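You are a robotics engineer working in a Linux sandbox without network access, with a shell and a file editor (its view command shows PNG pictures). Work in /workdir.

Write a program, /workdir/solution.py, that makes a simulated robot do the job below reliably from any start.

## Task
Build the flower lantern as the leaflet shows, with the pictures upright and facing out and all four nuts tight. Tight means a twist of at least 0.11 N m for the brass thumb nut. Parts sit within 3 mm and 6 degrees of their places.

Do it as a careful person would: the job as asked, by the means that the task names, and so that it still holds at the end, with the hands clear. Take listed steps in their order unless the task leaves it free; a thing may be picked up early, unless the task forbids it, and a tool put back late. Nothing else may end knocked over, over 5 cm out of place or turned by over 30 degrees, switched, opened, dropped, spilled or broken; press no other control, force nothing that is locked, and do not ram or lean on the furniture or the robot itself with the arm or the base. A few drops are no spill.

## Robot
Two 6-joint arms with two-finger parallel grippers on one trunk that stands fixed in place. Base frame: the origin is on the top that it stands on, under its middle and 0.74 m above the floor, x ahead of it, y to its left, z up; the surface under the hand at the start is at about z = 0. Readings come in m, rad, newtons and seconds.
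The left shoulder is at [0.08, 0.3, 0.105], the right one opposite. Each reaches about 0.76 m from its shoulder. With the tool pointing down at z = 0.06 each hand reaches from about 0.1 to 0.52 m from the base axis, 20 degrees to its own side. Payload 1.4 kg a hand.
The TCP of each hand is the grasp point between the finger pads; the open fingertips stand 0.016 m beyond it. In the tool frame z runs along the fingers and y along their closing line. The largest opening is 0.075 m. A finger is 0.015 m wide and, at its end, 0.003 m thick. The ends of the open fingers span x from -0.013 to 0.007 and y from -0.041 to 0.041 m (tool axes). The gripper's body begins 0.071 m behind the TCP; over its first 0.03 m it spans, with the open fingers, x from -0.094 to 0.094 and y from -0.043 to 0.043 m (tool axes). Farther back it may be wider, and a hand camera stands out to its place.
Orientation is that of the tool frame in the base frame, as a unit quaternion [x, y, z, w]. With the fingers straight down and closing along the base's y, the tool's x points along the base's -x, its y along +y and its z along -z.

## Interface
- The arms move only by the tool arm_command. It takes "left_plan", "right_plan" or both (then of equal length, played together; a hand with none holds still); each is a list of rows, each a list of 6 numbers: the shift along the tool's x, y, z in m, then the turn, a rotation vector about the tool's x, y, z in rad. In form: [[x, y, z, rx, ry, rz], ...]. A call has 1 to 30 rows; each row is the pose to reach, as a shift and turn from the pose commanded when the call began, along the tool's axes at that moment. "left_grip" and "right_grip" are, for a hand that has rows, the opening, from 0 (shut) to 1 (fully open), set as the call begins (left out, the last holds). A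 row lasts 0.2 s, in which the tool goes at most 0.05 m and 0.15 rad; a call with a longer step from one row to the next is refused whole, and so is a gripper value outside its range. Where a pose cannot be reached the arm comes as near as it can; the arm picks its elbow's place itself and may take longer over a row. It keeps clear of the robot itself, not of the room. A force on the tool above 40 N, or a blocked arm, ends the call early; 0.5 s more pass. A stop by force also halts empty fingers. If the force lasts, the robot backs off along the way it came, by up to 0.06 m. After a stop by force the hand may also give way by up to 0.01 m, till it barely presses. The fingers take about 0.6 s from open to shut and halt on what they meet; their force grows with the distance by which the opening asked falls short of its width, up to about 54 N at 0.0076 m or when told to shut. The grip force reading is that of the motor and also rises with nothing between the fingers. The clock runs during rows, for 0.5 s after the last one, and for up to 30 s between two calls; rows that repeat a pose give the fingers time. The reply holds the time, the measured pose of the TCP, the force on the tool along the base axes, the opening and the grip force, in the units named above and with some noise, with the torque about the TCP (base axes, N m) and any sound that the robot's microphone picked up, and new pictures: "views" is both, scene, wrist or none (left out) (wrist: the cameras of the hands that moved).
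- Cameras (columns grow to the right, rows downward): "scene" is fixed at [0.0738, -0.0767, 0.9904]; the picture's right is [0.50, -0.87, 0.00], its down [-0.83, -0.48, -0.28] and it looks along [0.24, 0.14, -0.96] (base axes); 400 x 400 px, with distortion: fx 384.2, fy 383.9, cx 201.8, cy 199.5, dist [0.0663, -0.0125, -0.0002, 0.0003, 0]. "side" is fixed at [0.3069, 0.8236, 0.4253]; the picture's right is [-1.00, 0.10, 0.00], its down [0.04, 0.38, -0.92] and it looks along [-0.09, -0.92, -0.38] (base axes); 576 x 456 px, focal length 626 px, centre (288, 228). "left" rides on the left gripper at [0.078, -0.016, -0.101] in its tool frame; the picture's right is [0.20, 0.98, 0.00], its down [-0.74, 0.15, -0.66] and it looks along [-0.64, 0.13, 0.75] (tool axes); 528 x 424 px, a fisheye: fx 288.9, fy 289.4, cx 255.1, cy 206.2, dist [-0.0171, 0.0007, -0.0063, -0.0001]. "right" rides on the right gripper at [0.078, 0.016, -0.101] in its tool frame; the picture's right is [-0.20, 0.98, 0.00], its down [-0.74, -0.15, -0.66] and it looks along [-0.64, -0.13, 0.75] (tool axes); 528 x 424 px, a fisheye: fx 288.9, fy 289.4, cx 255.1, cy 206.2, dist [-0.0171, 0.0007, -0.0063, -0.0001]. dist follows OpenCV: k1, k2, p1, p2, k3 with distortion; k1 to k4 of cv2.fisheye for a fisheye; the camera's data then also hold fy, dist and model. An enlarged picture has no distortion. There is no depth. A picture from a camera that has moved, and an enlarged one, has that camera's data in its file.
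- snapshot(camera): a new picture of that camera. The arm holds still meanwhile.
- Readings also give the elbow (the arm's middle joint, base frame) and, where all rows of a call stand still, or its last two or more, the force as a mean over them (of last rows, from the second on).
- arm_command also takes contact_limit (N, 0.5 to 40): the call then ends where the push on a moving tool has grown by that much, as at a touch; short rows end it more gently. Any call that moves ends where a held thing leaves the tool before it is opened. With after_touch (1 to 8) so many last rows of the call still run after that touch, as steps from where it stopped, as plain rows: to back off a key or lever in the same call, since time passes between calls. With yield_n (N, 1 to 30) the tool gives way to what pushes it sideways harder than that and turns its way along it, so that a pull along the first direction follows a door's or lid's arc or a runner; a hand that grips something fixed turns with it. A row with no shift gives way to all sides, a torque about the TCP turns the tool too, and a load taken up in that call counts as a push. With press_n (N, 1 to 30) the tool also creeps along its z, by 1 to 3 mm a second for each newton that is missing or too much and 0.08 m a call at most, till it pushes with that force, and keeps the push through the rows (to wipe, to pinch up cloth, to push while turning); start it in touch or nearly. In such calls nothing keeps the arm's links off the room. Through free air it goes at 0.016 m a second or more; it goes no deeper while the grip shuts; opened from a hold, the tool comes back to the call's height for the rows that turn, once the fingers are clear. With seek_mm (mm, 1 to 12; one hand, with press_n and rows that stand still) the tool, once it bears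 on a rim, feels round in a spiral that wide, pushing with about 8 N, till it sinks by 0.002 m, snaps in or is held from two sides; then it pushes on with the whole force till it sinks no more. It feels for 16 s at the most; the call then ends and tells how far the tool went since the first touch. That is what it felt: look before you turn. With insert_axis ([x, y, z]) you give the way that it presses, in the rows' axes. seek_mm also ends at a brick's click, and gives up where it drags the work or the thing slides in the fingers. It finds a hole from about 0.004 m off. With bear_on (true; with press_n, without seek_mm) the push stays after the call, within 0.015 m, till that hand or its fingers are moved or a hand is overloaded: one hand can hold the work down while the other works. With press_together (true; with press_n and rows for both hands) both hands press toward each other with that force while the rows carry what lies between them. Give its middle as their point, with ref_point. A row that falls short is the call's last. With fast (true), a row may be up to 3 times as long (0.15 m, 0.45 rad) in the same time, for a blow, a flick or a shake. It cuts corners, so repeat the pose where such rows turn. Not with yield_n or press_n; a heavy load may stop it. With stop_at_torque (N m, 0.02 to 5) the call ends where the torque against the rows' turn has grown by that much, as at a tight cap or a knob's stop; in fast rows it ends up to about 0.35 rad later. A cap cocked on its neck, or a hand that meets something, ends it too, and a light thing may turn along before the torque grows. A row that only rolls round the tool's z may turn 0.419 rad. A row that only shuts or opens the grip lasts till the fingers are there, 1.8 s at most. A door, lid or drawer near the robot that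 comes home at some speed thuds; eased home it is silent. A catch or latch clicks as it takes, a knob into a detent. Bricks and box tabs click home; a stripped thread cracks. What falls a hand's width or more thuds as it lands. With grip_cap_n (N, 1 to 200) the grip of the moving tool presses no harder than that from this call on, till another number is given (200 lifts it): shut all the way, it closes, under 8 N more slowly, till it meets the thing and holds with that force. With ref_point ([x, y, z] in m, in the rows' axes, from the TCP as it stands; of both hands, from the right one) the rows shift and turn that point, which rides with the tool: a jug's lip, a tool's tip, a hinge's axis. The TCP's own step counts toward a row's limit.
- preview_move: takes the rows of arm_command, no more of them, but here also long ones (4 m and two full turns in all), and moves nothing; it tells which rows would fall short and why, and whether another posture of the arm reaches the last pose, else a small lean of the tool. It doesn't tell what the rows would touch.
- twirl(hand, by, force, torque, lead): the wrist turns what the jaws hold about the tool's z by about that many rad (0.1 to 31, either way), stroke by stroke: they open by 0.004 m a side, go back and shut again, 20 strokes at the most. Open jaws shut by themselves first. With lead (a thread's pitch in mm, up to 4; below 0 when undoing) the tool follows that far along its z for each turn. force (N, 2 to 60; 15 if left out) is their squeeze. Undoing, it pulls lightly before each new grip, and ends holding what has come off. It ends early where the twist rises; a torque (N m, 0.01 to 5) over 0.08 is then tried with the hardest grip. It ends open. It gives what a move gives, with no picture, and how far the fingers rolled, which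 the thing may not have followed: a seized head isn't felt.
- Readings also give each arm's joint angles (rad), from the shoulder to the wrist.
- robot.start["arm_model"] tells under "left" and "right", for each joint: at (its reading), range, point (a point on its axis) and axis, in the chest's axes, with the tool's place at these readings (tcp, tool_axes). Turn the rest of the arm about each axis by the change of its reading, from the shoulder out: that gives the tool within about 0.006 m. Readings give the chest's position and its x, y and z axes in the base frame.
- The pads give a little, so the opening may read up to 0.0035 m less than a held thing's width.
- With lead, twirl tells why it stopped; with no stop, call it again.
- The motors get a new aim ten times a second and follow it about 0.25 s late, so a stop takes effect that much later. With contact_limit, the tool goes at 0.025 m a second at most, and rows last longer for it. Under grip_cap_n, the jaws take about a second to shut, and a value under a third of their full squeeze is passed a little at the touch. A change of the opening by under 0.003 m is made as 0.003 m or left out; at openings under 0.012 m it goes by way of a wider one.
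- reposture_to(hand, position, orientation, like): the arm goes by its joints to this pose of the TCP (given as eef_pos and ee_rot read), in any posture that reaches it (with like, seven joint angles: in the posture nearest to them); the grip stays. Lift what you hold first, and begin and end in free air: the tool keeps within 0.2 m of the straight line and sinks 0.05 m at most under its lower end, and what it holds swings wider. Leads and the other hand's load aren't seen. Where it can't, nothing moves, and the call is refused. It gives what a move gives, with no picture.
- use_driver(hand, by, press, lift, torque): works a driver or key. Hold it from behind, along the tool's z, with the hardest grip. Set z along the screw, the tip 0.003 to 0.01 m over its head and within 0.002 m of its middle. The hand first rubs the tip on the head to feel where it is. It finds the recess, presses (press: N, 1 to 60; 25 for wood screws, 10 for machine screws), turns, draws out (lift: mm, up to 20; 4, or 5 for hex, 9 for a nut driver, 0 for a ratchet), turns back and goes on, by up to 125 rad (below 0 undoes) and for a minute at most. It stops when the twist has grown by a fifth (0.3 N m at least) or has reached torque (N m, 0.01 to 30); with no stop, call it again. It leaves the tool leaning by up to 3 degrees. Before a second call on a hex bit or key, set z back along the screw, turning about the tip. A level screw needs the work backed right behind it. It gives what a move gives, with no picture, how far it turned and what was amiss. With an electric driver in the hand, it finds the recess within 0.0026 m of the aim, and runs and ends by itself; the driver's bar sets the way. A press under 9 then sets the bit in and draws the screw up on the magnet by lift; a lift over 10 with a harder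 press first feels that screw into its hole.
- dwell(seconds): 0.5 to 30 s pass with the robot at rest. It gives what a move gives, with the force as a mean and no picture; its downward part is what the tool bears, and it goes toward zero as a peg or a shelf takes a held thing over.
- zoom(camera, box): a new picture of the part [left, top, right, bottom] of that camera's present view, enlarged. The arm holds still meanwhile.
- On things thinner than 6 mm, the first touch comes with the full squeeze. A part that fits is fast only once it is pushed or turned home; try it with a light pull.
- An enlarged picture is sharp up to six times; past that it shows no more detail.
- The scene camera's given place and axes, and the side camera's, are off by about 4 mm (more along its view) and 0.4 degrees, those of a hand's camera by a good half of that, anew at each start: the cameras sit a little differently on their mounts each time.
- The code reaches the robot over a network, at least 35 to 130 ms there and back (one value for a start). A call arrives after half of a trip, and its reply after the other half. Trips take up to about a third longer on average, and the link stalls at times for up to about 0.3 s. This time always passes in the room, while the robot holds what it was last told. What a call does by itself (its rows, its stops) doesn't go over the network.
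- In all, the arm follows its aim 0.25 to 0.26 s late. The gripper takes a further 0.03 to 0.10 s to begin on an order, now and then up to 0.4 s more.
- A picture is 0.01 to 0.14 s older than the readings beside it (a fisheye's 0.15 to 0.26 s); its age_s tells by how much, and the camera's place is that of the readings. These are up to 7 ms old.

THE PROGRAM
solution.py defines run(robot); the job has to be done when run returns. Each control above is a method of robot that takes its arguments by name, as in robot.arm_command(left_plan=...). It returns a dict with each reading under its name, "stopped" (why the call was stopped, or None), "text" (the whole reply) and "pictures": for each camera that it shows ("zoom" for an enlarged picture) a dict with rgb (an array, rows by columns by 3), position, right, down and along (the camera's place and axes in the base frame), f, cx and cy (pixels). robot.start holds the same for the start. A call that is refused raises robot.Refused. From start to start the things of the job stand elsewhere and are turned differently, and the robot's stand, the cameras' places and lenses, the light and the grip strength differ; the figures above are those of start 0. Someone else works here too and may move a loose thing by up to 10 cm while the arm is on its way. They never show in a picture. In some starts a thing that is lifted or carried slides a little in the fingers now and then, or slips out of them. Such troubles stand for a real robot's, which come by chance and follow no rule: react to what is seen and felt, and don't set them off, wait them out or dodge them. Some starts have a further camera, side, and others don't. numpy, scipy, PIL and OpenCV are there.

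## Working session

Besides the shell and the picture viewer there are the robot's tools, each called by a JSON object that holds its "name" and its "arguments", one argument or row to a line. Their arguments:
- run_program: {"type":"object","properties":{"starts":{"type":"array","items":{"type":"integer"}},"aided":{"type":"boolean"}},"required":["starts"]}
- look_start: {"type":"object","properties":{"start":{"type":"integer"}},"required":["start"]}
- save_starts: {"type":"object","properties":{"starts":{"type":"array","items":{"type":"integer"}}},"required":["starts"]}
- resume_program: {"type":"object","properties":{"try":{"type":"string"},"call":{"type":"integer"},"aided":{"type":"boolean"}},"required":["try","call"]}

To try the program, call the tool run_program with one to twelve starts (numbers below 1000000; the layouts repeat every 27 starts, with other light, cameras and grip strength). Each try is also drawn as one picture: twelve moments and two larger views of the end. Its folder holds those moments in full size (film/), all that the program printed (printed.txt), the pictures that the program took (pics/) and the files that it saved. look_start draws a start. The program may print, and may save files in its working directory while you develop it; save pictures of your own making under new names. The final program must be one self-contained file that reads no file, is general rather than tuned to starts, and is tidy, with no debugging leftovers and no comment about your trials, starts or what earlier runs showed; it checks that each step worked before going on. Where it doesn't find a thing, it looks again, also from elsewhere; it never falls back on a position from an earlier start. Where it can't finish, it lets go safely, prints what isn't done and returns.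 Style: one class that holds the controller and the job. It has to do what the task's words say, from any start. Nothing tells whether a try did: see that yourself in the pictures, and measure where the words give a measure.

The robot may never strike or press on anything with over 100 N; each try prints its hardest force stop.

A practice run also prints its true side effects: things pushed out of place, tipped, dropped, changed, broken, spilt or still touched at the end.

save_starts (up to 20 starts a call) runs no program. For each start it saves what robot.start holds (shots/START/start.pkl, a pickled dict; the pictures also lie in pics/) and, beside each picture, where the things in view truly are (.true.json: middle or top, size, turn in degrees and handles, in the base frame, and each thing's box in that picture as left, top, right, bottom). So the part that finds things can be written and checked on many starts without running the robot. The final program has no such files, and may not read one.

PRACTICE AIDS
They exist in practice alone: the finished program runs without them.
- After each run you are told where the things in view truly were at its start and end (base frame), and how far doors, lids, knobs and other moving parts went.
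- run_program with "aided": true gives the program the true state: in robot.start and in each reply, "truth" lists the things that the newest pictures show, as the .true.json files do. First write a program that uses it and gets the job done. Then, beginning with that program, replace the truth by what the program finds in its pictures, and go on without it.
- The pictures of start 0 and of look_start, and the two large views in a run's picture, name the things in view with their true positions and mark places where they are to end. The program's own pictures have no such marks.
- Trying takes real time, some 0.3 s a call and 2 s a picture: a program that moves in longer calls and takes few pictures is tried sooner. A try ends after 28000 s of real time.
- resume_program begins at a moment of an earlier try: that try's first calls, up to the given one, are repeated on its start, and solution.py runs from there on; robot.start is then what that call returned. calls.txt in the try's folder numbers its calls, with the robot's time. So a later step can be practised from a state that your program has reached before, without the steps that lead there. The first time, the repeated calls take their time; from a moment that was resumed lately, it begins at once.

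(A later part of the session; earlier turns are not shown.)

```bash
cd /workdir/dev; cat p1_arm.py p3_look.py
```

```text
    # ------------------------------------------------------------------ kinematics and the arms' errors

    @staticmethod
    def forward(arm, q):
        """The tool's poses for joint angles."""
        q, s = np.moveaxis(q, -1, 0), arm.side
        return (pose(FOOT * [1, s, 1]) @ spin(2, -s * q[0]) @ pose(X * SHOULDER) @ spin(1, q[1]) @ pose(Z * UPPER)
                @ spin(1, q[2] - BEND) @ pose(Z * FORE) @ spin(1, q[3] + BEND) @ pose(Z * WRIST)
                @ spin(0, -s * (q[4] - np.pi / 2)) @ spin(2, -s * q[5]) @ pose(TOOL))

    @staticmethod
    def joints(arm, tools):
        """The joint angles for tool poses; beyond the arm's reach, the elbow's is out of range."""
        s = arm.side
        x, y, z = np.moveaxis(tools[..., :3, 3] - tools[..., :3, :3] @ TOOL - FOOT * [1, s, 1], -1, 0)
        swing = np.arctan2(y, x)
        rest = spin(2, -swing) @ tools
        pitch, sway = np.arctan2(rest[..., 0, 2], rest[..., 2, 2]) % (2 * np.pi), -np.arcsin(np.clip(rest[..., 1, 2], -1, 1))
        rest = spin(0, -sway) @ spin(1, -pitch) @ rest
        out, up = np.hypot(x, y) - SHOULDER - WRIST * np.sin(pitch), z - WRIST * np.cos(pitch)
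        elbow = np.arccos(np.clip((out ** 2 + up ** 2 - UPPER ** 2 - FORE ** 2) / (2 * UPPER * FORE), -1, 1))
        shoulder = np.arctan2(out, up) - np.arctan2(FORE * np.sin(elbow), UPPER + FORE * np.cos(elbow))
        elbow = elbow + BEND
        return np.stack([-s * swing, shoulder, elbow, pitch - shoulder - elbow, np.pi / 2 - s * sway,
                         -s * np.arctan2(rest[..., 1, 0], rest[..., 0, 0])], -1)

    def slack(self, q):
        """How far joint angles are from their stops, and from folding the hand onto the arm's foot or upper arm."""
        tools, upper = self.forward(self.arms["left"], q * [0, 1, 1, 1, 1, 1]), spin(1, q[..., 1])[..., :3, 2]
        slack = np.minimum(q - Q_MIN, Q_MAX - q).min(-1)
        for centre, radius in HAND_BALLS:
            point = (tools @ centre)[..., :3] - FOOT
            from_foot, point = point - Z * np.clip(point[..., 2:], -FOOT[2], 0), point - X * SHOULDER
            from_arm = point - upper * np.clip((point * upper).sum(-1, keepdims=True), 0, UPPER)
            slack = np.minimum(slack, 3 * (np.linalg.norm([from_foot, from_arm], axis=-1).min(0) - radius))
        return slack

    @staticmethod
    def joint_error(arm, q, error):
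        pitches = np.cumsum(q[..., 1:4], -1) - [0, BEND, 0]
        levers = np.cumsum((np.sin(pitches) * [UPPER, FORE, 0.15])[..., ::-1], -1)[..., ::-1]
        total = error[OFFSET] + error[GAIN] * (q - Q_USUAL) + error[LASH] * arm.lash + error[PLAY]
        total[..., 1:4] += error[SAG] * (levers - [0.3, 0.27, 0.03])
        return total

    @staticmethod
    def foot_error(arm, error):
        foot = FOOT * [1, arm.side, 1]
        return pose(foot + error[FOOT_ERROR][:3], error[FOOT_ERROR][3:]) @ pose(-foot)

    def tool(self, arm, q=None, error=None):
        """Where the tool truly is, now or at other readings."""
        q, error = arm.q if q is None else q, arm.error if error is None else error
        return self.foot_error(arm, error) @ self.forward(arm, q + self.joint_error(arm, q, error))

    def eye(self, arm, error=None):
        """Where a hand's camera truly is."""
        error = arm.error if error is None else error
        return self.tool(arm, error=error) @ arm.mount @ pose(error[MOUNT][:3], error[MOUNT][3:])

    def aim(self, arm, tools):
        """The readings at which the tool truly has these poses."""
        q = self.joints(arm, inverse(self.foot_error(arm, arm.error)) @ tools)
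        return q - self.joint_error(arm, q - self.joint_error(arm, q, arm.error), arm.error)

    def eye_slope(self, arm):
        eye = self.eye(arm)
        return np.array([gap(eye, self.eye(arm, arm.error + step)) for step in 1e-5 * np.eye(len(arm.error))]).T / 1e-5

    def eye_cov(self, arm):
        slope = self.eye_slope(arm)
        return slope @ arm.cov @ slope.T

    def learn(self, arm, eye, information):
        """Updates an arm's error model with a measured pose of its camera (an iterated Kalman step)."""
        before, noise = arm.error, inverse(information + np.eye(6)) + spread(0.05 * MM, 0.02 * DEG)
        for _ in range(2):
            slope = self.eye_slope(arm)
            gain = arm.cov @ slope.T @ inverse(slope @ arm.cov @ slope.T + noise)
            arm.error = before + gain @ (gap(self.eye(arm), eye) + slope @ (arm.error - before))
        cov = arm.cov - gain @ slope @ arm.cov
        arm.cov = (cov + cov.T) / 2

    def set_reading(self, arm, read):
        """Takes a new reading of the tool; the joints' play is forgotten as they move."""
        arm.read, q = read, self.joints(arm, read)
        if arm.q is not None:
            keep = np.ones(len(arm.error))
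            keep[PLAY] = np.exp(-np.maximum(abs(q - arm.q) - 0.001, 0) / 0.15 - 0.002)
            arm.error = arm.error * keep
            arm.cov = arm.cov * np.outer(keep, keep) + np.diag((1 - keep ** 2) * ERROR_SIZES ** 2)
            arm.lash = np.clip(arm.lash + (q - arm.q) / np.maximum(-arm.error[LASH], BACKLASH), -1, 1)
        arm.q = q

    # ------------------------------------------------------------------ moving

    def take_readings(self, reply):
        self.stopped = reply.get("stopped")
        for name, arm in self.arms.items():
            self.set_reading(arm, pose(reply[name + "_eef_pos"], Rotation.from_quat(reply[name + "_ee_rot"]).as_matrix()))
            arm.opening, arm.force, arm.torque = (np.array(reply[f"{name}_{key}"]) for key in ("opening", "contact_force", "torque"))

    def send(self, arm, reads, width=None, **options):
        """Commands a row of poses, given as readings. Returns whether the robot went through with them."""
        if width is not None:
            arm.width = min(width, FULL_OPENING)
            options[arm.name + "_grip"] = arm.width / FULL_OPENING
        for first in range(0, len(reads), 30):
            steps = inverse(arm.command) @ reads[first:first + 30]
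            rows = np.c_[steps[:, :3, 3], Rotation.from_matrix(steps[:, :3, :3]).as_rotvec()]
            self.take_readings(self.robot.arm_command(**{arm.name + "_plan": rows.tolist()}, **options))
            if self.stopped:
                arm.command, arm.bias = arm.read, np.zeros(6)
                return False
            arm.command = reads[first:first + 30][-1]
        return True

    def follow(self, arm, corners, stride=0.045, hold=1, **options):
        """Moves along straight lines between joint angles, in rows no longer than a stride."""
        path, most = [self.joints(arm, arm.command)], 0.435 if options.get("fast") else 0.135
        for corner in corners:
            count = 1
            while True:
                leg = np.linspace(path[-1], corner, count + 1)
                reads = self.forward(arm, leg)
                turns = Rotation.from_matrix(reads[:-1, :3, :3].transpose(0, 2, 1) @ reads[1:, :3, :3]).magnitude()
                longest = max(np.linalg.norm(np.diff(reads[:, :3, 3], axis=0), axis=1).max() / stride, turns.max() / most)
                if longest <= 1:
                    break
                count = max(count + 1, int(count * longest))
            path += list(leg[1:])
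        return self.send(arm, self.forward(arm, np.array(path[1:] + path[-1:] * hold)), **options)

    def glide(self, arm, *targets, stride=0.015, lead=1.0, **options):
        """Moves the tool along straight lines, leading each joint by what its backlash and friction hold back."""
        stops = [self.tool(arm), *targets]
        path = self.aim(arm, np.concatenate([line(a, b, stride, 0.11) for a, b in itertools.pairwise(stops)]))
        if self.slack(path).min() < -0.004:
            raise Trouble("a pose is out of reach")
        way = np.tanh((np.diff(np.r_[[arm.q], path], axis=0) * (len(path) / 0.0015)) ** 3)
        arm.goal = path[-1] + (arm.lash - way[-1]) * arm.error[LASH]
        path += (arm.lash - way) * arm.error[LASH] + lead * STICTION * way + arm.bias
        return self.follow(arm, np.clip(path, Q_MIN, Q_MAX), **options)

    def settle(self, arm, target, within, points=((0, 0, 0),), axes=np.eye(4), tries=10):
        """Repeats a move till some points of the tool frame are in place, within a length along each axis.

        Returns whether they came near, and were not held up by something.
        """
        def miss():
            return np.linalg.norm((place(self.tool(arm), points) - place(target, points)) @ axes[:3, :3] / within, axis=1).max()

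        bias = arm.bias
        for attempt in range(tries):
            if miss() < 1 + attempt / tries:
                return True
            self.glide(arm, target, lead=0.6, hold=0)
            arm.bias = np.clip(arm.bias + 0.3 * np.clip(arm.goal - arm.q, -0.005, 0.005), -0.02, 0.02)
        if miss() > 3:
            arm.bias = bias
        return miss() <= 3

    def grip(self, arm, width, force=200, rows=2):
        """Opens or shuts the fingers where they are."""
        self.send(arm, np.array([arm.command] * rows), width, grip_cap_n=force)

    # ------------------------------------------------------------------ keeping clear

    def floor(self, points):
        """The height of the mat, or of the bare top, under some points."""
        return MAT_TOP * (abs(place(inverse(self.mat), points)[..., :2]) < MAT_HALF).all(-1)

    def obstacles(self, skip=()):
        """Points on everything that stands in the way."""
        clouds = [place(thing.pose, thing.shape.dots) for thing in self.things
                  if thing.state not in ("held", "lost") and not any(thing is other for other in skip)]
        return np.concatenate(clouds + [POLE, self.ceiling])

    def clearance(self, parts, cloud, floor=True):
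        """The least distance of shapes, each at a row of poses, from a cloud of points, the floor and the leaflet."""
        least = 0.03
        for shape, poses in parts:
            corners = shape.corners @ poses[:, :3, :3].transpose(0, 2, 1) + poses[:, None, :3, 3]
            on_mat = place(inverse(self.mat), corners)
            over = (abs(on_mat[..., :2]) < MAT_HALF + 0.003).all(-1)
            leaflet = (MAT_HALF[0] + LEAFLET_GAP - on_mat[..., 0]) * np.cos(LEAFLET_LEAN) + corners[..., 2] * np.sin(LEAFLET_LEAN)
            least = min(least, leaflet.min(), (corners[..., 2] - over * MAT_TOP).min() + (0.002 if floor else 0.03))
            for at, low, high in zip(poses, corners.min(1) - least, corners.max(1) + least):
                near = cloud[((cloud > low) & (cloud < high)).all(1)]
                if len(near):
                    local = np.c_[(near - at[:3, 3]) @ at[:3, :3], np.ones(len(near))].T
                    least = min(least, *((planes @ local).max(0).min() for planes in shape.solids))
                if least < 0:
                    return least
        return least

    def hand_clearance(self, arm, tools, cloud, width=None):
        """The clearance of a hand at a row of poses, with what it holds unless another opening is given."""
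        parts = [(gripper_shape(arm.side, round((arm.opening if width is None else width) / MM)), tools)]
        if arm.held and width is None:
            parts.append((arm.held.shape, tools @ arm.in_hand))
        return self.clearance(parts, cloud)

    def route(self, arm, goal, width):
        """The corners of the shortest way to some joint angles through a roadmap, keeping clear of everything."""
        ends, cloud = np.array([arm.q, goal]), self.obstacles()
        heights = np.array([0.02, 0.04, 0.07, 0.1, 0.14, 0.2])
        raised = self.aim(arm, np.concatenate([pose(Z * height) @ self.tool(arm, ends) for height in heights]))
        swung = np.concatenate([ends - np.eye(6)[1] * height / 0.33 for height in heights])
        high = np.c_[ends[:, 0], np.tile(PARKED[1:], (2, 1))]
        plain = np.r_[ends, raised, swung, high, (high + ends) / 2, (high + swung[-4:-2]) / 2]
        scattered = np.repeat(swung, 6, axis=0) + self.rng.normal(size=(6 * len(swung), 6)) * [0.12, 0.1, 0.15, 0.2, 0.15, 0.2]
        for margin, nodes in itertools.product((0.014, 0.005), (plain, np.r_[plain, scattered])):
            room = np.array([self.hand_clearance(arm, self.tool(arm, q)[None], cloud, width) for q in nodes])
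            nodes = nodes[np.r_[True, True, ((room > margin) & (self.slack(nodes) > 0.01))[2:]]]
            enough = np.r_[np.minimum(room[:2] - 0.001, margin), np.full(len(nodes) - 2, margin)]
            lengths, free = np.linalg.norm((nodes[:, None] - nodes) * LEVERS, axis=2) + 0.02, set()

            def is_free(i, j):
                leg = np.linspace(nodes[i], nodes[j], int(lengths[i, j] / 0.008))
                tools, slack = self.tool(arm, leg), self.slack(leg)
                return slack.min() >= min(slack[0], slack[-1], 0) and all(
                    self.hand_clearance(arm, tools[k::6], cloud, width) >= min(enough[i], enough[j])
                    for k in (3, 0, 5, 2, 4, 1) if k < len(tools))

            for _ in range(400):
                before, way = dijkstra(lengths, indices=1, return_predecessors=True)[1], [0]
                if before[0] < 0:
                    break
                while way[-1] != 1:
                    way.append(before[way[-1]])
                for i, j in itertools.pairwise(way):
                    if (i, j) not in free and not is_free(i, j):
                        lengths[i, j] = lengths[j, i] = 0
                        break
                    free.add((i, j))
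                else:
                    return nodes[way[1:]]
        raise Trouble(f"the {arm.name} hand finds no free way")

    def travel(self, arm, target, width=None):
        """Goes to a pose round everything that stands in the way."""
        goal = self.aim(arm, target)
        if self.slack(goal) < 0:
            raise Trouble("a pose is out of reach")
        if not self.follow(arm, self.route(arm, goal, width) + arm.bias, width=width) or abs(arm.q - goal).max() > 0.1:
            raise Trouble(f"the {arm.name} hand was stopped on its way")
    # ------------------------------------------------------------------ looking

    def zoom(self, lens, points):
        """An enlarged picture that shows some points, as far as the camera sees them; or None."""
        pixels = self.project(lens, points)
        low, high = np.clip(pixels.min(0) - 4, 0, lens.size), np.clip(pixels.max(0) + 4, 0, lens.size)
        if (high - low).min() < 6:
            return None
        side = np.clip((high - low).max(), lens.size.max() / 6, 330)
        corner = np.clip((low + high - side) / 2, 0.5, lens.size - side - 0.5)
        reply = self.robot.zoom(camera=lens.camera, box=[*corner.tolist(), *(corner + side).tolist()])
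        return self.make_view(lens.camera, reply["pictures"]["zoom"])

    def look(self, arm, *subjects):
        """Pictures from a hand's camera: a wide one that places it on the grid, and one of each set of points."""
        time.sleep(0.25)
        lens = arm.lens
        lens.pose = self.eye(arm)
        spots = place(self.mat, MAT_SPOTS)
        pixels = self.project(lens, spots)
        spots = spots[((pixels > [60, 0]) & (pixels < lens.size - [60, 100])).all(1)]
        spots = spots[~self.hidden(lens.pose[:3, 3], spots, self.blockers() + self.hand_blockers(arm))]
        spots = spots[np.argsort(np.linalg.norm(spots - lens.pose[:3, 3], axis=1))[:120]]
        wide = self.zoom(lens, spots) if len(spots) > 5 else None
        views = [view for view in [wide] + [self.zoom(lens, points) for points in subjects] if view]
        if not views:
            return []
        arm.looks += 1
        arm.mount = nudge(arm.mount, gap(arm.mount, inverse(arm.read) @ views[0].read) / arm.looks)
        self.set_reading(arm, views[0].read @ inverse(arm.mount))
        if wide:
            wide.pose, prior = self.eye(arm), self.eye_cov(arm) + spread(0.1 * MM, 0.03 * DEG)
            fit = self.fit_grid(wide, prior)
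            if fit:
                self.anchor(arm, wide, fit, prior)
        for view in views:
            view.pose, view.hand = self.eye(arm), self.hand_blockers(arm)
        return views

    def anchor(self, arm, view, fit, prior):
        """Settles which lines of the grid a camera sees, and learns from that where it is.

        Where the arm's model leaves a doubt, the green has to end at the mat's outline.
        """
        def outline_met(at):
            view.pose = at
            inside, outside, beyond = [place(self.mat, [MAT_EDGES[:, :3] + MAT_EDGES[:, 6:9] * out * MM]) for out in (-5, 5, 15)]
            return np.sum(self.paint(view, green, inside) * self.paint(view, ~green, outside)
                          - self.paint(view, green, outside) - self.paint(view, green, beyond))

        poses = [pose(self.mat[:3, :2] @ cells * PITCH) @ fit.pose for cells in itertools.product(range(-4, 5), repeat=2)]
        steps, green = np.array([gap(view.pose, at) for at in poses]), self.is_green(view.rgb)
        misses = (steps @ inverse(prior + inverse(fit.information + np.eye(6))) * steps).sum(1)
        best, second = np.argsort(misses)[:2]
        if misses[second] < 4 * misses[best] + 60:
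            scores = np.array([outline_met(at) for at in poses]) - 0.1 * misses
            second, best = np.argsort(scores)[-2:]
            if scores[best] < scores[second] + 6:
                return
        if misses[best] > 25:
            arm.cov[PLAY, PLAY] += np.eye(6) * (0.3 * DEG) ** 2
        self.learn(arm, poses[best], fit.information)
        arm.anchors, arm.green = arm.anchors + 1, np.median(view.rgb[green], axis=0)

    def blockers(self, *skip):
        """The solids of the things, which may hide something from a camera."""
        held = {id(arm.held): self.held_pose(arm) for arm in self.arms.values() if arm.held}
        return [(held.get(id(thing), thing.pose), planes, 0.5 * MM) for thing in self.things
                if thing.state != "lost" and not any(thing is other for other in skip) for planes in thing.shape.solids]

    def hand_blockers(self, arm):
        return [(self.tool(arm), planes, 1.5 * MM) for planes in gripper_shape(arm.side, round(arm.opening / MM)).solids[:5]]

    def vantages(self, arm, points, weights):
        """Poses from which a hand's camera looks at some points, and for each which of them it shows well."""
        count, radial = 1500, points - FOOT * [1, arm.side, 1]
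        pick = self.rng.choice(len(points), size=count, p=weights / weights.sum())
        tools = leaning([0, 0, 0], np.arctan2(radial[pick, 1], radial[pick, 0]) + self.rng.normal(0, 0.9, count),
                        self.rng.uniform(-0.1, 0.6, count)) @ spin(0, self.rng.uniform(-0.25, 0.25, count))
        tools[:, :3, 3] = points[pick] - np.einsum("nij,nj->ni", tools[:, :3, :3], arm.mount[:3, 3] + np.outer(
            self.rng.uniform(0.17, 0.4, count), unit(np.array([-0.33, 0, 0.94]))))
        cloud, tools = self.obstacles(), tools[self.slack(self.aim(arm, tools)) > 0.07]
        clear = (tool for tool in tools if self.hand_clearance(arm, tool[None], cloud) > 0.025)
        tools, shown = np.array(list(itertools.islice(clear, 150))), []
        for arm.lens.pose in tools @ arm.mount if len(tools) else []:
            pixels, sight = self.project(arm.lens, points), arm.lens.pose[:3, 3] - points
            shown.append(((pixels > [105, 10]) & (pixels < [415, 215])).all(1) * np.clip(
                (0.55 - np.linalg.norm(sight, axis=1)) / 0.15, 0, 1) * (unit(sight)[:, 2] > 0.45))
        return tools, np.reshape(shown, (len(tools), len(points)))

    def scan(self, arm, tool, shown):
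        """Takes a hand to a vantage and keeps its picture of the table for the search for parts."""
        self.travel(arm, tool, None if arm.held else FULL_OPENING)
        spots = place(self.mat, TABLE_SPOTS)
        anchors, views = arm.anchors, self.look(arm, np.r_[spots[shown > 0], spots[shown > 0] + 0.09 * Z])
        if views and (arm.anchors > anchors or anchors >= ANCHORS):
            self.keep(views[-1], arm.green)
            self.unseen *= 1 - 0.6 * shown * ~self.hidden(self.eye(arm)[:3, 3], spots + 0.01 * Z, self.blockers())

    def calibrate(self, arm):
        """Learns an arm's errors from views of the mat out of postures that differ widely."""
        on_mat = (abs(TABLE_SPOTS[:, :2]) < MAT_HALF - 0.02).all(1)
        tools, shown = self.vantages(arm, place(self.mat, TABLE_SPOTS), 1.0 * on_mat)
        angles, grid, novelty = self.aim(arm, tools), np.minimum(shown @ on_mat / 70, 1) ** 2, np.full(len(tools), 2.0)
        for _ in range(2 * ANCHORS):
            novelty *= self.slack(self.aim(arm, tools)) > 0.02
            index = np.argmax(grid * novelty * np.sqrt(shown @ (self.unseen * (on_mat + 0.3))))
            self.scan(arm, tools[index], shown[index])
            if arm.anchors >= ANCHORS:
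                return
            novelty = np.minimum(novelty, np.linalg.norm((angles - angles[index]) * [2, 1, 1, 2, 2, 1], axis=1))
        raise Trouble(f"the {arm.name} camera cannot be placed on the mat's grid")

    def explore(self):
        """Looks where the table has been seen the least, with the hand that sees the most of that."""
        options = []
        for arm in self.arms.values():
            tools, shown = self.vantages(arm, place(self.mat, TABLE_SPOTS), self.unseen)
            gains = shown @ self.unseen * (2 if arm is self.working else 1)
            options += [(gains[i], arm.name, tools[i], shown[i]) for i in np.argsort(gains)[-1:]]
        _, name, tool, shown = max(options, key=lambda option: option[0])
        known = self.arms[name].anchors >= ANCHORS
        self.call_up(self.arms[name])
        if known:
            self.scan(self.arms[name], tool, shown)

    def rise(self, arm):
        """Lifts a hand straight out of whatever it is among, and what it holds over the lantern's rods."""
        at = self.tool(arm)
        height = MAT_TOP + ROD_TOP + 0.008 - self.held_pose(arm)[2, 3] if arm.held else min(0.03, 0.17 - at[2, 3])
        lifted = self.reachable(arm, [pose(Z * max(height, 0.0) * share) @ at for share in (1, 0.95, 0.9, 0.7, 0.4, 0)])
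        high = leaning([*at[:2, 3], max(0.23, lifted[2, 3])], np.arctan2(-at[1, 0], -at[0, 0]), 27 * DEG)
        way = np.r_[line(at, lifted, 0.01), line(lifted, high, 0.03)]
        self.follow(arm, np.clip(self.aim(arm, way) + arm.bias, Q_MIN, Q_MAX), hold=0)
```

```bash
cd /workdir/dev; cat p4_plan.py; cat xh.py x9.py
```

```text
    # ------------------------------------------------------------------ planning

    def loose(self, kind):
        return [thing for thing in self.things if thing.kind == kind and thing.state == "loose"]

    def placed(self, kind=None):
        return [thing for thing in self.things if thing.state == "placed" and kind in (None, thing.kind)]

    def free_seats(self, kind):
        """Where the missing parts of a kind belong, in the frame of the lantern's base."""
        top = POCKET_FLOOR + POST_H
        first = dict(candle=pose(Z * RECESS_FLOOR), post=pose([SPAN / 2, SPAN / 2, POCKET_FLOOR]),
                     panel=pose([0, -SPAN / 2, PLATE]), frame=pose(Z * top),
                     nut=pose([SPAN / 2, SPAN / 2, top + FRAME_T]), roof=pose(Z * (top + FRAME_T - LIP_H)))[kind]
        return np.array([seat for seat in spin(2, np.arange(COUNTS[kind]) * np.pi / 2) @ first
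                         if all(np.linalg.norm((seat - part.seat)[:3, 3]) > 0.01 for part in self.placed(kind))])

    def free_spots(self, thing):
        """Some places for setting a thing down: the roomiest on the mat, and the one where it is."""
        spots = place(self.mat, MAT_SPOTS[(abs(MAT_SPOTS[:, :2]) < MAT_HALF - 0.025).all(1)])
        room = np.minimum(KDTree(self.obstacles([thing])[:, :2]).query(spots[:, :2])[0], 0.07)
        picks = [np.r_[thing.pose[:2, 3], self.floor(thing.pose[:3, 3])]]
        for spot in spots[np.argsort(0.05 * spots[:, 0] - room)][:np.sum(room > 0.03)]:
            if len(picks) < 20 and np.linalg.norm(spot - picks, axis=1).min() > 0.035:
                picks.append(spot)
        return np.array([pose(spot) for spot in picks])

    @staticmethod
    def above(arm, tools, height, lean=2.0):
        """Poses over some others, the fingertips straight up, the hand leaning outward as the wrist needs it."""
        tips = tools[..., :3, 3] + tools[..., :3, 2] * FINGER_END
        outward = unit((tips - FOOT * [1, arm.side, 1]) * [1, 1, 0])
        leans = Rotation.from_rotvec(np.cross(outward, Z).reshape(-1, 3) * lean * height).as_matrix()
        raised = tools.copy()
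        raised[..., :3, :3] = leans.reshape(*tips.shape, 3) @ tools[..., :3, :3]
        raised[..., :3, 3] = tips + Z * height - raised[..., :3, 2] * FINGER_END
        return raised

    def reachable(self, arm, tools):
        """The first of some poses that an arm reaches with ease, or else the one that it reaches best."""
        return tools[np.argmax(np.minimum(self.slack(self.aim(arm, np.array(tools))), 0.02))]

    def strain(self, arm, tools, rise=0.0, drop=0.0):
        """A cost for coming down to poses: low where the joints are well within their ranges and no step has just failed."""
        q = self.aim(arm, np.array([tools, self.above(arm, pose(Z * drop) @ tools, rise)]))
        slack = self.slack(q).min(0)
        cost = 0.06 / (abs(slack) + 0.02) + 0.25 * abs(q[0, ..., 5]) + 0.4 * (not arm.anchors)
        cost = cost + sum(np.exp(-((q[0] - failed) ** 2).sum(-1) / 0.15) for failed in arm.shunned)
        return np.where(slack > 0.025, cost, np.inf)

    def crowding(self, arm, tool, top, cloud, width):
        """A cost for how near an open hand comes to things between two poses."""
        room = self.hand_clearance(arm, np.r_[[tool], line(tool, top, 0.012)], cloud, width)
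        return max(0.0, 0.006 / room - 0.75) if room > 0.002 else np.inf

    def plan(self, thing, starts, ends, drop, grasps, costs, start_costs=0.0, end_costs=0.0):
        """The best way to bring a thing from one of some like poses to one of some others; or None."""
        how, options = HANDLING[thing.kind], []
        for arm in self.arms.values():
            take = self.strain(arm, starts @ grasps[:, None], how.rise) + start_costs
            give = self.strain(arm, ends @ grasps[:, None], drop=drop) + end_costs
            total = costs[:, None, None] + take[:, :, None] + give[:, None]
            options += [(total[g, s, e], arm.name, g, s, e) for g, s, e in np.argwhere(np.isfinite(total))]
        cloud, best = self.obstacles([thing]), None

        @functools.lru_cache(maxsize=None)
        def crowding(name, g, index, giving):
            arm, tool = self.arms[name], (ends if giving else starts)[index] @ grasps[g]
            if giving:
                return self.crowding(arm, tool, pose(Z * drop) @ tool, cloud, how.width + ROOM)
            return self.crowding(arm, tool, self.above(arm, tool, how.rise), cloud, how.gape)

        for cost, name, g, s, e in sorted(options):
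            if best and cost >= best.cost:
                break
            for index, giving in ((s, False), (e, True)):
                cost += crowding(name, g, index, giving) if np.isfinite(cost) else 0
            if cost < (best.cost if best else np.inf):
                best = Record(cost=cost, thing=thing, arm=self.arms[name], grasp=grasps[g], start=starts[s], end=ends[e])
        return best

    def plan_upright(self, thing, goals, drop):
        """The best way to bring a thing that stands upright to one of some poses; or None."""
        how = HANDLING[thing.kind]
        ends = (goals[:, None] @ how.turns).reshape(-1, 4, 4)
        starts = thing.pose @ how.turns
        plan = self.plan(thing, starts, ends, drop, how.grasps, how.costs)
        if thing.kind == "nut" and (not plan or plan.cost > 3.5):
            askew = [pose(Z * (NUT_MIDDLE + MM), X * angle * DEG) @ pose(-Z * NUT_MIDDLE) for angle in (0, 7, -7, 14, -14)]
            plan = self.plan(thing, np.concatenate([starts @ tilt for tilt in askew]), ends, drop, how.grasps, how.costs,
                             np.repeat([0, 0.7, 0.7, 1.6, 1.6], len(starts)))
        return plan

    def plan_seating(self, thing):
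        return self.plan_upright(thing, self.base.pose @ self.free_seats(thing.kind), HANDLING[thing.kind].drop)

    def plan_seating_held(self, arm):
        """The best seat for the part that a hand holds, as it now lies in the fingers; or None."""
        how, cloud = HANDLING[arm.held.kind], self.obstacles()
        ends = (self.base.pose @ self.free_seats(arm.held.kind)[:, None] @ how.turns).reshape(-1, 4, 4)
        tools = ends @ inverse(arm.in_hand)
        costs = self.strain(arm, tools, drop=how.drop - 0.004)
        for i in np.flatnonzero(np.isfinite(costs)):
            costs[i] += self.crowding(arm, tools[i], pose(Z * how.drop) @ tools[i], cloud, how.width + ROOM)
        return Record(cost=costs.min(), thing=arm.held, arm=arm, end=ends[costs.argmin()]) if np.isfinite(costs.min()) else None

    def plan_tipping(self, nut):
        """The best way to tip a nut a quarter turn toward upright, or else to lay it where that can be done; or None.

        The hand leans one way as it takes the nut and the other way as it lets go; the nut falls the last degrees.
        """
        def grasps(tilt, leans):
            return inverse(resting("nut", tilt)) @ np.array([
                grasp((0.0025 * (lean < -20), 0), heading * DEG, lean * DEG, 0.002) for heading, lean in leans])

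        how, cloud = HANDLING["nut"], self.obstacles([nut])
        tipping, plain = [(0, -32), (180, 47)], list(itertools.product((0, 180), range(-20, 35, 10)))
        tilt = np.pi if tilt_of(nut.pose) > 135 * DEG else np.pi / 2
        floor = pose([*place(nut.pose, Z * NUT_MIDDLE)[:2], self.floor(nut.pose[:3, 3])])
        headings = how.turns if tilt == np.pi else spin(2, [np.arctan2(nut.pose[1, 2], nut.pose[0, 2])])
        starts, spots = floor @ headings @ resting("nut", tilt), (self.free_spots(nut)[:, None] @ how.turns).reshape(-1, 4, 4)
        next_time = np.full(len(spots), np.inf)
        for arm, held in itertools.product(self.arms.values(), grasps(np.pi / 2, tipping)):
            tools = spots @ resting("nut", np.pi / 2) @ held
            costs = self.strain(arm, tools, how.rise)
            for i in np.flatnonzero(costs < np.minimum(next_time, 2.5)):
                if self.clearance([(gripper_shape(arm.side, 40), tools[i:i + 1])], cloud, floor=False) > 0.012:
                    next_time[i] = costs[i]
        return (self.plan(nut, starts, pose(Z * 0.002) @ spots @ resting("nut", tilt - 79 * DEG), 0.03, grasps(tilt, tipping),
                          np.zeros(2), end_costs=np.minimum(next_time, 5) * (tilt == np.pi))
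                or self.plan(nut, starts, spots @ resting("nut", tilt), 0.03, grasps(tilt, plain), np.zeros(len(plain)),
                             end_costs=next_time))

    @staticmethod
    def overreach(points):
        """How far some points lie beyond the range in which an arm turns the lantern's nuts with ease."""
        feet = np.array([FOOT[:2] * [1, side] for side in HANDS.values()])
        return np.maximum(np.linalg.norm(points[..., None, :2] - feet, axis=-1).min(-1) - EASY_REACH, 0)

    def plan_steering(self, part):
        """How best to move the lantern, by a part of it, so that it suits the next part; or None.

        It is drawn away from that part and toward an arm; for a panel it is also turned till its empty sides can be reached.
        """
        middle, turning = self.base.pose[:3, 3], part.kind == "panel"
        shifts = np.array(list(itertools.product(*[np.arange(-12, 13) * 0.005] * 2, [0])))
        cloud = place(inverse(self.base.pose), self.obstacles([self.base, *self.placed()]))[:, :2]
        room = KDTree(cloud).query(shifts[:, :2], p=2 if turning else np.inf)[0] - BASE * (0.71 if turning else 0.5)
        centres = place(level(self.base.pose), shifts)
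        room = np.minimum(room, (MAT_HALF - 0.07 - abs(place(inverse(self.mat), centres)[:, :2])).min(1))
        others = np.array([thing.pose[:3, 3] for thing in (self.loose("nut") if turning else []) + [part]])
        apart = np.minimum(np.linalg.norm(centres[:, None] - others, axis=2), 0.15).min(1)
        centre = centres[np.argmax(3 * np.minimum(room, 0.008) + 0.3 * apart - 0.2 * self.overreach(centres)
                                   - 0.04 * np.linalg.norm(shifts, axis=1))]
        if not turning and np.linalg.norm(centre - middle) < 0.012:
            return None
        half = 20 * turning
        bases = pose(centre) @ spin(2, np.arange(-half, half + 1) * 10 * DEG) @ pose(-middle) @ self.base.pose
        costs = 0.02 * abs(np.arange(-half, half + 1))
        if turning:
            how = HANDLING["panel"]
            tools = bases[:, None, None] @ self.free_seats("panel")[:, None] @ how.grasps
            seating = np.min([(self.strain(arm, tools, drop=how.drop) + self.strain(arm, part.pose @ how.grasps, how.rise)
                               + how.costs).min(2) for arm in self.arms.values()], axis=0)
            costs = costs + np.minimum(seating, seating.min() + 4).sum(1)
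        best = None
        for handle, arm in itertools.product(self.placed("frame") or self.placed("panel") or self.placed("post"), self.arms.values()):
            how, cloud = HANDLING[handle.kind], self.obstacles([handle])
            grasps = (how.turns[:, None] @ how.grasps).reshape(-1, 4, 4)
            strain = self.strain(arm, bases[:, None] @ handle.on_base @ grasps, how.rise)
            strain[half] = np.maximum(strain[half], self.strain(arm, handle.pose @ grasps, how.rise))
            worst = np.r_[np.maximum.accumulate(strain[half::-1])[:0:-1], np.maximum.accumulate(strain[half:])]
            total = costs[:, None] + 0.4 * (worst + np.tile(how.costs, len(how.turns))) + 1.5 * (not arm.anchors)
            for g in np.argsort(total.min(0)):
                end, tool = np.argmin(total[:, g]), handle.pose @ grasps[g]
                if total[end, g] >= (best.cost if best else np.inf):
                    break
                cost = total[end, g] + self.crowding(arm, tool, self.above(arm, tool, how.rise), cloud, how.gape)
                if cost < (best.cost if best else np.inf):
                    best = Record(cost=cost, thing=handle, arm=arm, grasp=grasps[g], start=handle.pose,
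                                  bases=bases[np.linspace(half, end, abs(end - half) + 1).round().astype(int)])
        return best

    def plan_stroke(self, arm, axis):
        """The clockwise turn of the tool round a nut on its rod that runs it down the fastest; or None.

        Its rows are spaced so that no joint moves fast enough to take the fingers off the nut's axis.
        """
        radial, best = axis - FOOT * [1, arm.side, 1], None
        headings = np.arctan2(radial[1], radial[0]) + np.arange(120, -121, -2.5) * DEG
        for lean in range(0, 34, 3):
            tools = pose(axis) @ spin(2, headings) @ grasp((0, 0), 0, lean * DEG, 0.0045)
            q = self.aim(arm, tools)
            lengths = (abs(np.gradient(q, axis=0)) / STROKE_STEPS).max(1)
            runs, count = ndimage.label((self.slack(q) > 0.035) & (lengths < 0.3))
            for inside in (np.flatnonzero(runs == run + 1) for run in range(count)):
                angle, reached = headings[inside[0]] - headings[inside[-1]], np.cumsum(lengths[inside])
                pace = angle / (reached[-1] + 6)
                if angle > 60 * DEG and (not best or pace > best.pace):
                    rows = np.searchsorted(reached, np.linspace(reached[0], reached[-1], int(reached[-1]) + 2))
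                    best = Record(arm=arm, pace=pace, angle=angle, tools=tools[inside[rows]])
        return best
def before_method(name, before):
    old = getattr(LanternBuilder, name)
    def new(self, *a, **k):
        before(self, *a, **k); return old(self, *a, **k)
    setattr(LanternBuilder, name, new)
def _lean(G): return round(np.arctan2(-G[2, 0], -G[2, 2]) / DEG)
for _n in ('install', 'steer', 'set_aside'):
    before_method(_n, lambda B, p, _n=_n: log('==', _n.upper(), p.thing.kind, p.arm.name, *(('at', p.start[:3, 3] * 1e3, 'lean', _lean(p.grasp)) if hasattr(p, 'start') else ('held',)), 'cost', round(p.cost, 1), *((f'turn {wrap(yaw_of(p.bases[-1]) - yaw_of(B.base.pose)) / DEG:.0f}', (p.bases[-1] - B.base.pose)[:2, 3] * 1e3) if _n == 'steer' else ())))
wrap_method('take', lambda B, r, p: log('TOOK', p.thing.kind, 'opening', p.arm.opening, mmdeg(gap(inverse(p.grasp), p.arm.in_hand))))
wrap_method('enter', lambda B, r, arm, *a: log('   lag', round(r * 1e3, 1), 'F', arm.force))
wrap_method('sight', lambda B, g, arm, seat: log('   REL', arm.held.kind, mmdeg(gap(g, B.held_pose(arm))), 'F', arm.force))
wrap_method('tighten', lambda B, r, *a: log('   TWIST', round(r, 3), np.array(B.twists) * 100))
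wrap_method('install', lambda B, r, p: log('   SEATED', p.thing.kind, mmdeg(gap(p.thing.seat, p.thing.on_base))))
wrap_method('steer', lambda B, r, p: log('   STEERED', mmdeg(gap(p.bases[-1], B.base.pose))))
def _refit(B, r, arm, thing, *a):
    if thing.kind == 'nut' and thing.state == 'placed': log('   nut', r, mmdeg(gap(thing.seat, thing.on_base))[:22])
wrap_method('refit', _refit)
def vs_truth(thing, at):
    h = dict(base=.135, post=POST_H, panel=PANEL_H, frame=.008, nut=NUT_H, candle=.061, roof=ROOF_H)[thing.kind]
    c = place(at, Z * h / 2); ts = [t for t in getattr(SPY, 'truth', []) if t['name'].endswith(thing.kind)]
    if not ts: return ''
    t = min(ts, key=lambda t: np.linalg.norm(t['centre'] - c)); return f"T{np.round((c - t['centre']) * 1e3, 1)} tilt {tilt_of(at) / DEG:.1f}/{t['tilt']}"
wrap_method('refit_held', lambda B, r, arm, views: log('   HELD', mmdeg(gap(B.plan_now, arm.in_hand)), vs_truth(arm.held, B.held_pose(arm))))
def _took(B, r, p): B.plan_now = p.arm.in_hand; log('   GRIPPED', vs_truth(p.thing, B.held_pose(p.arm)))
wrap_method('take', _took)
wrap_method('settle', lambda B, r, *a, **k: r or log('   not settled'))
def true(B, *names, low=.0):
    seen = {}
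    for cam in ('scene', 'side'):
        if cam in CAMS or cam == 'scene':
            try: seen.update({(t['name'], tuple(t['centre'])): t for t in B.robot.snapshot(camera=cam).get('truth', [])})
            except Exception: pass
    for t in seen.values():
        if any(t['name'].endswith(n) for n in names) and t['centre'][2] > low: log('      TRUE', t['name'], t['centre'], t['yaw'], t['tilt'])
CAMS = ('side',)
KINDS = ('candle', 'post', 'panel', 'frame', 'nut', 'roof')
def _ms(B, t):
    log('TROUBLE', t, ' '.join(f'{f.name}:{f.lineno}' for f in _tb.extract_tb(t.__traceback__)[1:] if f.name != 'new'))
before_method('make_safe', _ms)
def _desc(t): return f"{t.kind}{np.round(t.pose[:3, 3] * 1e3).astype(int)}t{tilt_of(t.pose) / DEG:.0f} {vs_truth(t, t.pose @ (spin(0, -3 * DEG) if t.kind == 'panel' else np.eye(4)))}"
wrap_method('adopt', lambda B, r, t: log('FOUND', _desc(t)))
wrap_method('explore', lambda B, r: log('explored', B.working.name, len(B.views)))
wrap_method('survey', lambda B, r: (log('SURVEYED lost:', [t.kind for t in B.lost()]), save_state(B)))
wrap_method('advance', lambda B, r, k: save_state(B))
wrap_method('make_safe', lambda B, r, k: save_state(B))
wrap_method('relocate', lambda B, r, t, views, *a: t.state == 'loose' and log('RELOCATED', r, _desc(t)))
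def job(B, first=None):
    try:
        if first: B.find_mat = first
        B.run(); log('END', B.undone()); print(round(SPY.time), 's')
    except Exception as e:
        log('CRASH', repr(e), ' '.join(f'{f.name}:{f.lineno}' for f in _tb.extract_tb(e.__traceback__)[1:] if f.name != 'new')); save_state(B); print('CRASH', repr(e), SPY.time)
    finally: flush()

def _swing(old=LanternBuilder.swing):
    def new(B, arm, tools, width):
        t = SPY.time; r = old(B, arm, tools, width)
        log('   swing', 'shut' if width < .02 else 'open', len(tools), f'{SPY.time - t:.1f}s twist {r:.3f} open {arm.opening * 1e3:.1f}', 'dq', (B.joints(arm, arm.command) - arm.q) * 1e3, 'off', (B.tool(arm) - tools[-1])[:3, 3] * 1e3, 'q', arm.q)
        return r
    LanternBuilder.swing = new
_swing()
def run(robot):
    global VERBOSE
    VERBOSE = 2
    job(begin(robot))
```

```bash
cd /workdir/runs/030_start145; grep -nE "==|TROUBLE|FOUND|SURVEYED|SEATED|STEERED|STOPPED|REL |lag|not settled|TOOK|GRIPPED" log.txt | cut -c1-170 | awk 'NR<=110'
```

```text
13:[28 36s 55r] FOUND base[ 360 -249    9]t0 T[-4.6  2.4 -0.5] tilt 0.0/0
17:[28 36s 57r] FOUND post[ 392 -123    9]t0 T[-5.1  2.3  0. ] tilt 0.0/0
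21:[28 36s 58r] FOUND post[ 264 -123    9]t0 T[-4.9  2.2  0. ] tilt 0.0/0
25:[28 36s 58r] FOUND post[ 456 -123    9]t0 T[-5.2  2.3 -0. ] tilt 0.0/0
28:[28 36s 59r] FOUND post[ 328 -123    9]t0 T[-5.   2.3  0.1] tilt 0.0/0
41:[28 36s 66r] FOUND panel[392 -23   9]t0 T[-5.7  2.3  0.6] tilt 3.0/3
53:[28 36s 70r] FOUND panel[328 -23   9]t0 T[-5.5  2.3  0.6] tilt 3.0/3
66:[28 36s 73r] FOUND panel[456 -23   9]t0 T[-5.4  2.   0.3] tilt 3.0/3
74:[28 36s 80r] FOUND frame[ 455 -404   18]t0 T[-4.9  2.1  0. ] tilt 0.1/0
76:[28 36s 82r] FOUND candle[ 374 -522    9]t0 T[-4.5  1.1 -0.5] tilt 0.0/0
81:[28 36s 83r] FOUND roof[ 279 -470    9]t0 T[-5.1  3.9 -0.6] tilt 0.0/0
92:[28 36s 85r] FOUND nut[ 269 -359    9]t0 T[-5.   2.9 -0. ] tilt 0.0/0
102:[28 36s 86r] FOUND nut[ 466 -273    9]t0 T[-5.5  2.8 -0. ] tilt 0.0/0
113:[28 36s 87r] FOUND nut[ 325 -395    9]t0 T[-5.3  3.1 -0. ] tilt 0.0/0
135:[50 87s 145r] FOUND nut[ 188 -532   14]t180 T[-4.6  1.8 -0. ] tilt 180.0/180
166:[59 108s 175r] FOUND panel[264 -23   9]t0 T[-5.5  2.2  0.4] tilt 3.1/3
167:[59 108s 175r] SURVEYED lost: []
169:[59 108s 175r] == INSTALL candle right at [ 374.48 -521.9     9.04] lean 20 cost 0.9
183:[67 122s 193r] TOOK candle opening 0.0369 [ 0.06  0.05  0.95]mm [-0.63 -0.07  0.24]deg
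184:[67 122s 193r]    GRIPPED T[-5.4  1.9 -0. ] tilt 0.6/0
190:[71 128s 203r]    REL candle [  1.86   1.75  19.75]mm [-0.57 -0.87  0.07]deg F [ 0.6 -0.2 -0.2]
191:[76 133s 210r]    lag 0.7 F [ 0.7  0.1  1.7]
197:[78 133s 213r]    REL candle [-0.84  0.61  0.61]mm [ 0.09  0.11  0.26]deg F [ 0.7  0.1  1.7]
201:[82 136s 220r]    SEATED candle [-0.79  0.57  0.42]mm [-0.69 -0.65  0.02]deg
203:[82 136s 220r] == INSTALL post right at [ 264.04 -122.82    9.05] lean 20 cost 1.0
211:[91 146s 236r] TOOK post opening 0.0176 [-0.68 -0.1   0.61]mm [ 0.06 -0.17 -0.07]deg
212:[91 146s 236r]    GRIPPED T[-5.2  2.6  0.2] tilt 0.2/0
218:[95 151s 251r]    REL post [ -0.37   1.1  129.58]mm [-0.44 -0.34  0.42]deg F [-0.9  0.2 -0.7]
219:[102 158s 263r]    lag -0.6 F [ 0.3 -0.6  0.4]
225:[106 162s 279r]    REL post [ 0.36 -0.56 11.71]mm [-0.03 -0.22 -0.04]deg F [ 0.5 -1.   1.2]
226:[109 166s 287r]    lag 0.4 F [ 0.1 -0.7  0.4]
232:[111 166s 291r]    REL post [-0.68 -0.18  0.54]mm [-0.07  0.26  0.  ]deg F [ 0.1 -0.7  0.4]
236:[115 170s 302r]    SEATED post [ 0.02 -0.16  0.24]mm [-0.18 -0.69  0.23]deg
238:[115 170s 302r] == INSTALL post right at [ 327.95 -122.74    9.09] lean 20 cost 1.0
246:[124 178s 320r] TOOK post opening 0.0176 [-0.3   0.1   0.05]mm [-0.16  0.06 -0.16]deg
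247:[124 178s 320r]    GRIPPED T[-5.5  1.7  0.1] tilt 0.1/0
253:[128 182s 333r]    REL post [  1.38  -0.32 129.81]mm [-0.38  0.12  0.13]deg F [-2.1  1.1 -2.1]
254:[137 191s 348r]    lag -0.9 F [ 3.   1.   2.4]
260:[141 195s 359r]    REL post [-0.87  0.11  8.45]mm [ 0.1   0.11 -0.05]deg F [ 2.1  0.3  0.9]
261:[143 198s 366r]    lag 0.6 F [ 0.3  0.8  0.1]
267:[145 198s 370r]    REL post [ 0.19  0.13  1.08]mm [ 0.06  0.14  0.26]deg F [ 0.3  0.8  0.1]
271:[149 202s 380r]    SEATED post [ 0.25 -0.23  0.47]mm [ 0.01 -0.45  0.03]deg
273:[149 202s 380r] == INSTALL post right at [ 391.91 -122.75    9.04] lean 20 cost 1.1
281:[157 210s 394r] TOOK post opening 0.0176 [-0.49  0.51  0.1 ]mm [-0.48  0.1  -0.09]deg
282:[157 210s 394r]    GRIPPED T[-5.4  2.   0.1] tilt 0.4/0
288:[161 214s 408r]    REL post [ -0.17   1.14 130.52]mm [-0.21 -0.15  0.02]deg F [-0.8  0.7 -0.8]
289:[164 218s 415r]    lag 0.6 F [ 0.5  0.2  1. ]
295:[168 222s 432r]    REL post [  0.62   0.45  10.83]mm [ 0.17 -0.05 -0.04]deg F [-0.4  0.1 -0.8]
296:[170 225s 439r]    lag 0.8 F [-0.2 -0.3  0.6]
302:[172 225s 442r]    REL post [-0.61  0.08  0.61]mm [ 0.08  0.35  0.04]deg F [-0.2 -0.3  0.6]
306:[176 228s 452r]    SEATED post [ 0.39 -0.12  0.26]mm [-0.06 -0.46  0.05]deg
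308:[176 228s 452r] == INSTALL post right at [ 455.78 -122.73    8.99] lean 25 cost 1.1
316:[184 236s 465r] TOOK post opening 0.0176 [ 0.24 -0.01  0.3 ]mm [-0.14  0.03 -0.41]deg
317:[184 236s 465r]    GRIPPED T[-5.5  2.2  0.1] tilt 0.0/0
323:[188 240s 477r]    REL post [   2.7     1.    128.35]mm [-0.22 -0.14  0.1 ]deg F [-0.2  0.6  0.2]
324:[192 244s 484r]    lag -0.3 F [ 0.8  0.8  0.5]
330:[196 249s 502r]    REL post [-0.45 -0.09 11.4 ]mm [ 0.09 -0.16 -0.11]deg F [-0.1 -0.6  0.3]
331:[200 253s 514r]    lag 0.3 F [-0.5  0.3  0. ]
337:[202 253s 517r]    REL post [-0.43  0.33  0.52]mm [ 0.11  0.11 -0.04]deg F [-0.5  0.3  0. ]
341:[206 257s 525r]    SEATED post [ 0.35  0.22  0.34]mm [-0.05 -0.59 -0.13]deg
343:[206 257s 525r] == INSTALL panel right at [263.94 -22.85   9.01] lean 20 cost 1.0
354:[215 268s 540r] TOOK panel opening 0.0022 [-0.36 -0.39  0.34]mm [ 0.06 -0.13  0.12]deg
355:[215 268s 540r]    GRIPPED T[-4.9  2.3 -0.8] tilt 0.3/0
363:[219 274s 554r]    REL panel [ -0.78 -12.58 108.06]mm [ 0.12  0.22  0.14]deg F [-1.   0.7 -0.5]
371:[222 276s 563r]    REL panel [ -5.42  -9.14 109.13]mm [-1.46 -4.51 -0.95]deg F [-0.6 -1.1 -1.2]
379:[225 279s 575r]    REL panel [  2.22  -9.76 101.31]mm [-2.03 -1.44 -0.56]deg F [-3.3 -1.6 -3.3]
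387:[228 282s 587r]    REL panel [  0.5   -9.53 104.33]mm [-2.37  0.03 -0.57]deg F [-0.4 -1.7 -0.6]
395:[231 285s 599r]    REL panel [  1.87  -9.61 102.55]mm [-2.19 -0.24 -0.56]deg F [-0.6 -1.4 -1.2]
403:[234 288s 611r]    REL panel [  1.15  -9.65 102.96]mm [-2.12 -0.41 -0.56]deg F [-0.6 -1.1 -1. ]
411:[237 290s 623r]    REL panel [ -0.11  -9.83 102.5 ]mm [-2.13  0.26 -0.23]deg F [-0.8 -1.5 -1.7]
419:[240 293s 634r]    REL panel [ -0.12  -9.74 103.04]mm [-2.18 -0.16 -0.35]deg F [ 0.  -1.9 -1.9]
427:[243 296s 646r]    REL panel [  0.85  -9.45 102.26]mm [-2.02 -0.11 -0.89]deg F [-0.4 -2.2 -1.7]
435:[246 299s 658r]    REL panel [ -0.3   -9.85 102.57]mm [-2.11 -0.24 -0.22]deg F [-3.7 -2.4 -3.2]
443:[249 301s 669r]    REL panel [ -0.23  -9.91 102.66]mm [-2.   -0.04 -0.2 ]deg F [-1.  -2.2 -0.9]
451:[252 304s 682r]    REL panel [  0.49  -9.9  101.88]mm [-1.82 -0.07 -0.21]deg F [ 0.2 -1.6 -1.6]
459:[255 307s 693r]    REL panel [ -1.29  -9.82 102.81]mm [-2.12  0.2  -0.21]deg F [-0.7 -2.4 -1.2]
467:[258 309s 705r]    REL panel [ -0.7   -9.89 102.79]mm [-1.95 -0.39 -0.22]deg F [-1.4 -2.  -1.7]
475:[261 312s 716r]    REL panel [  0.51  -9.79 100.63]mm [-2.08  0.72 -0.52]deg F [-1.7 -1.9 -1.2]
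483:[264 315s 728r]    REL panel [  0.55  -9.41 101.84]mm [-1.87 -0.39 -0.86]deg F [ 0.1 -2.1 -1. ]
484:[265 318s 735r] TROUBLE the panel does not go into its place advance:1841 install:1539 insert:1528
486:[266 319s 740r] == INSTALL panel right held cost 1.5
494:[269 320s 748r]    REL panel [ -6.68  -9.33 110.64]mm [ 0.2   6.39  0.63]deg F [-1.6 -0.6 -2.3]
502:[272 323s 758r]    REL panel [12.58 -9.24 98.74]mm [-1.33 -6.56 -1.64]deg F [-0.7 -2.6 -1.3]
510:[275 326s 769r]    REL panel [  0.42  -9.4  102.73]mm [-1.8  -0.42 -0.72]deg F [-1.6 -1.1 -1.5]
518:[278 328s 780r]    REL panel [ -0.62  -9.42 103.03]mm [-1.93  0.45 -0.54]deg F [-0.4 -1.7 -1.1]
526:[281 331s 791r]    REL panel [  0.51  -9.78 101.85]mm [-1.82 -0.24 -0.21]deg F [-0.8 -1.6 -1. ]
534:[284 334s 802r]    REL panel [  0.13  -9.41 103.6 ]mm [-1.94 -0.37 -0.49]deg F [-0.1 -1.7 -1.7]
542:[287 336s 815r]    REL panel [  0.23  -9.57 103.24]mm [-1.84 -0.09 -0.32]deg F [-1.  -1.1 -1.4]
550:[290 339s 826r]    REL panel [  0.43  -9.71 102.4 ]mm [-1.88 -0.17 -0.32]deg F [-1.1 -0.8 -1.7]
558:[293 342s 838r]    REL panel [  0.18  -9.39 102.7 ]mm [-1.97 -0.06 -0.57]deg F [-0.7 -2.2 -1. ]
566:[296 344s 849r]    REL panel [  0.77  -9.49 103.13]mm [-2.01 -0.53 -0.44]deg F [-0.6 -2.9 -1.8]
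574:[299 347s 861r]    REL panel [  0.29  -9.42 103.37]mm [-1.96 -0.3  -0.58]deg F [ 0.1 -1.6 -1.7]
582:[302 350s 873r]    REL panel [ -0.04  -9.53 103.38]mm [-1.89 -0.06 -0.43]deg F [-1.3 -0.8 -0.9]
590:[305 352s 885r]    REL panel [  0.76  -9.55 102.92]mm [-2.07 -0.33 -0.46]deg F [-0.4 -1.7 -0.9]
598:[308 355s 896r]    REL panel [ -0.29  -9.41 104.14]mm [-1.84  0.38 -0.48]deg F [-0.7 -1.4 -1.7]
606:[311 358s 907r]    REL panel [  0.83  -9.32 102.99]mm [-1.65 -0.44 -0.56]deg F [-0.8 -1.7 -0.9]
614:[314 360s 918r]    REL panel [ -0.11  -9.54 103.6 ]mm [-1.75 -0.06 -0.39]deg F [-0.3 -1.1 -0.8]
615:[315 363s 926r] TROUBLE the panel does not go into its place advance:1822 install:1539 insert:1528
617:[316 364s 930r] == INSTALL panel right held cost 1.3
625:[319 365s 936r]    REL panel [ -0.04 -10.08 105.1 ]mm [-0.06 -0.36 -0.1 ]deg F [-0.8  0.4 -1.3]
633:[322 368s 944r]    REL panel [ -1.8   -9.11 110.74]mm [-1.44 -1.71 -1.01]deg F [-0.3 -1.6 -1.3]
641:[325 371s 955r]    REL panel [  0.13  -9.49 103.3 ]mm [-1.89 -0.5  -0.72]deg F [ 0.  -2.2 -0.9]
649:[328 373s 967r]    REL panel [ -0.42  -9.79 103.49]mm [-2.07 -0.16 -0.24]deg F [-1.3 -2.6 -0.7]
657:[331 376s 979r]    REL panel [  0.    -9.69 102.32]mm [-1.9   1.18 -0.55]deg F [-1.1 -0.9 -0.6]
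665:[334 379s 990r]    REL panel [  0.76  -9.8  101.06]mm [-1.87 -0.46 -0.34]deg F [-0.1 -0.9 -0.9]
673:[337 381s 1002r]    REL panel [  0.5   -9.59 103.15]mm [-1.76 -0.22 -0.54]deg F [-0.5 -1.8 -1.8]
681:[340 384s 1013r]    REL panel [  0.64  -9.49 102.97]mm [-2.01  0.01 -0.62]deg F [-1.2 -1.1 -1.6]
689:[343 387s 1025r]    REL panel [  0.46  -9.61 103.2 ]mm [-2.18  0.14 -0.49]deg F [-0.4 -2.1 -1.8]
697:[346 390s 1036r]    REL panel [  0.15  -9.65 103.14]mm [-2.16 -0.13 -0.46]deg F [-4.2 -2.  -3.2]
705:[349 392s 1047r]    REL panel [  0.71  -9.67 103.02]mm [-1.96 -0.25 -0.41]deg F [ 0.  -1.3 -1.9]
```

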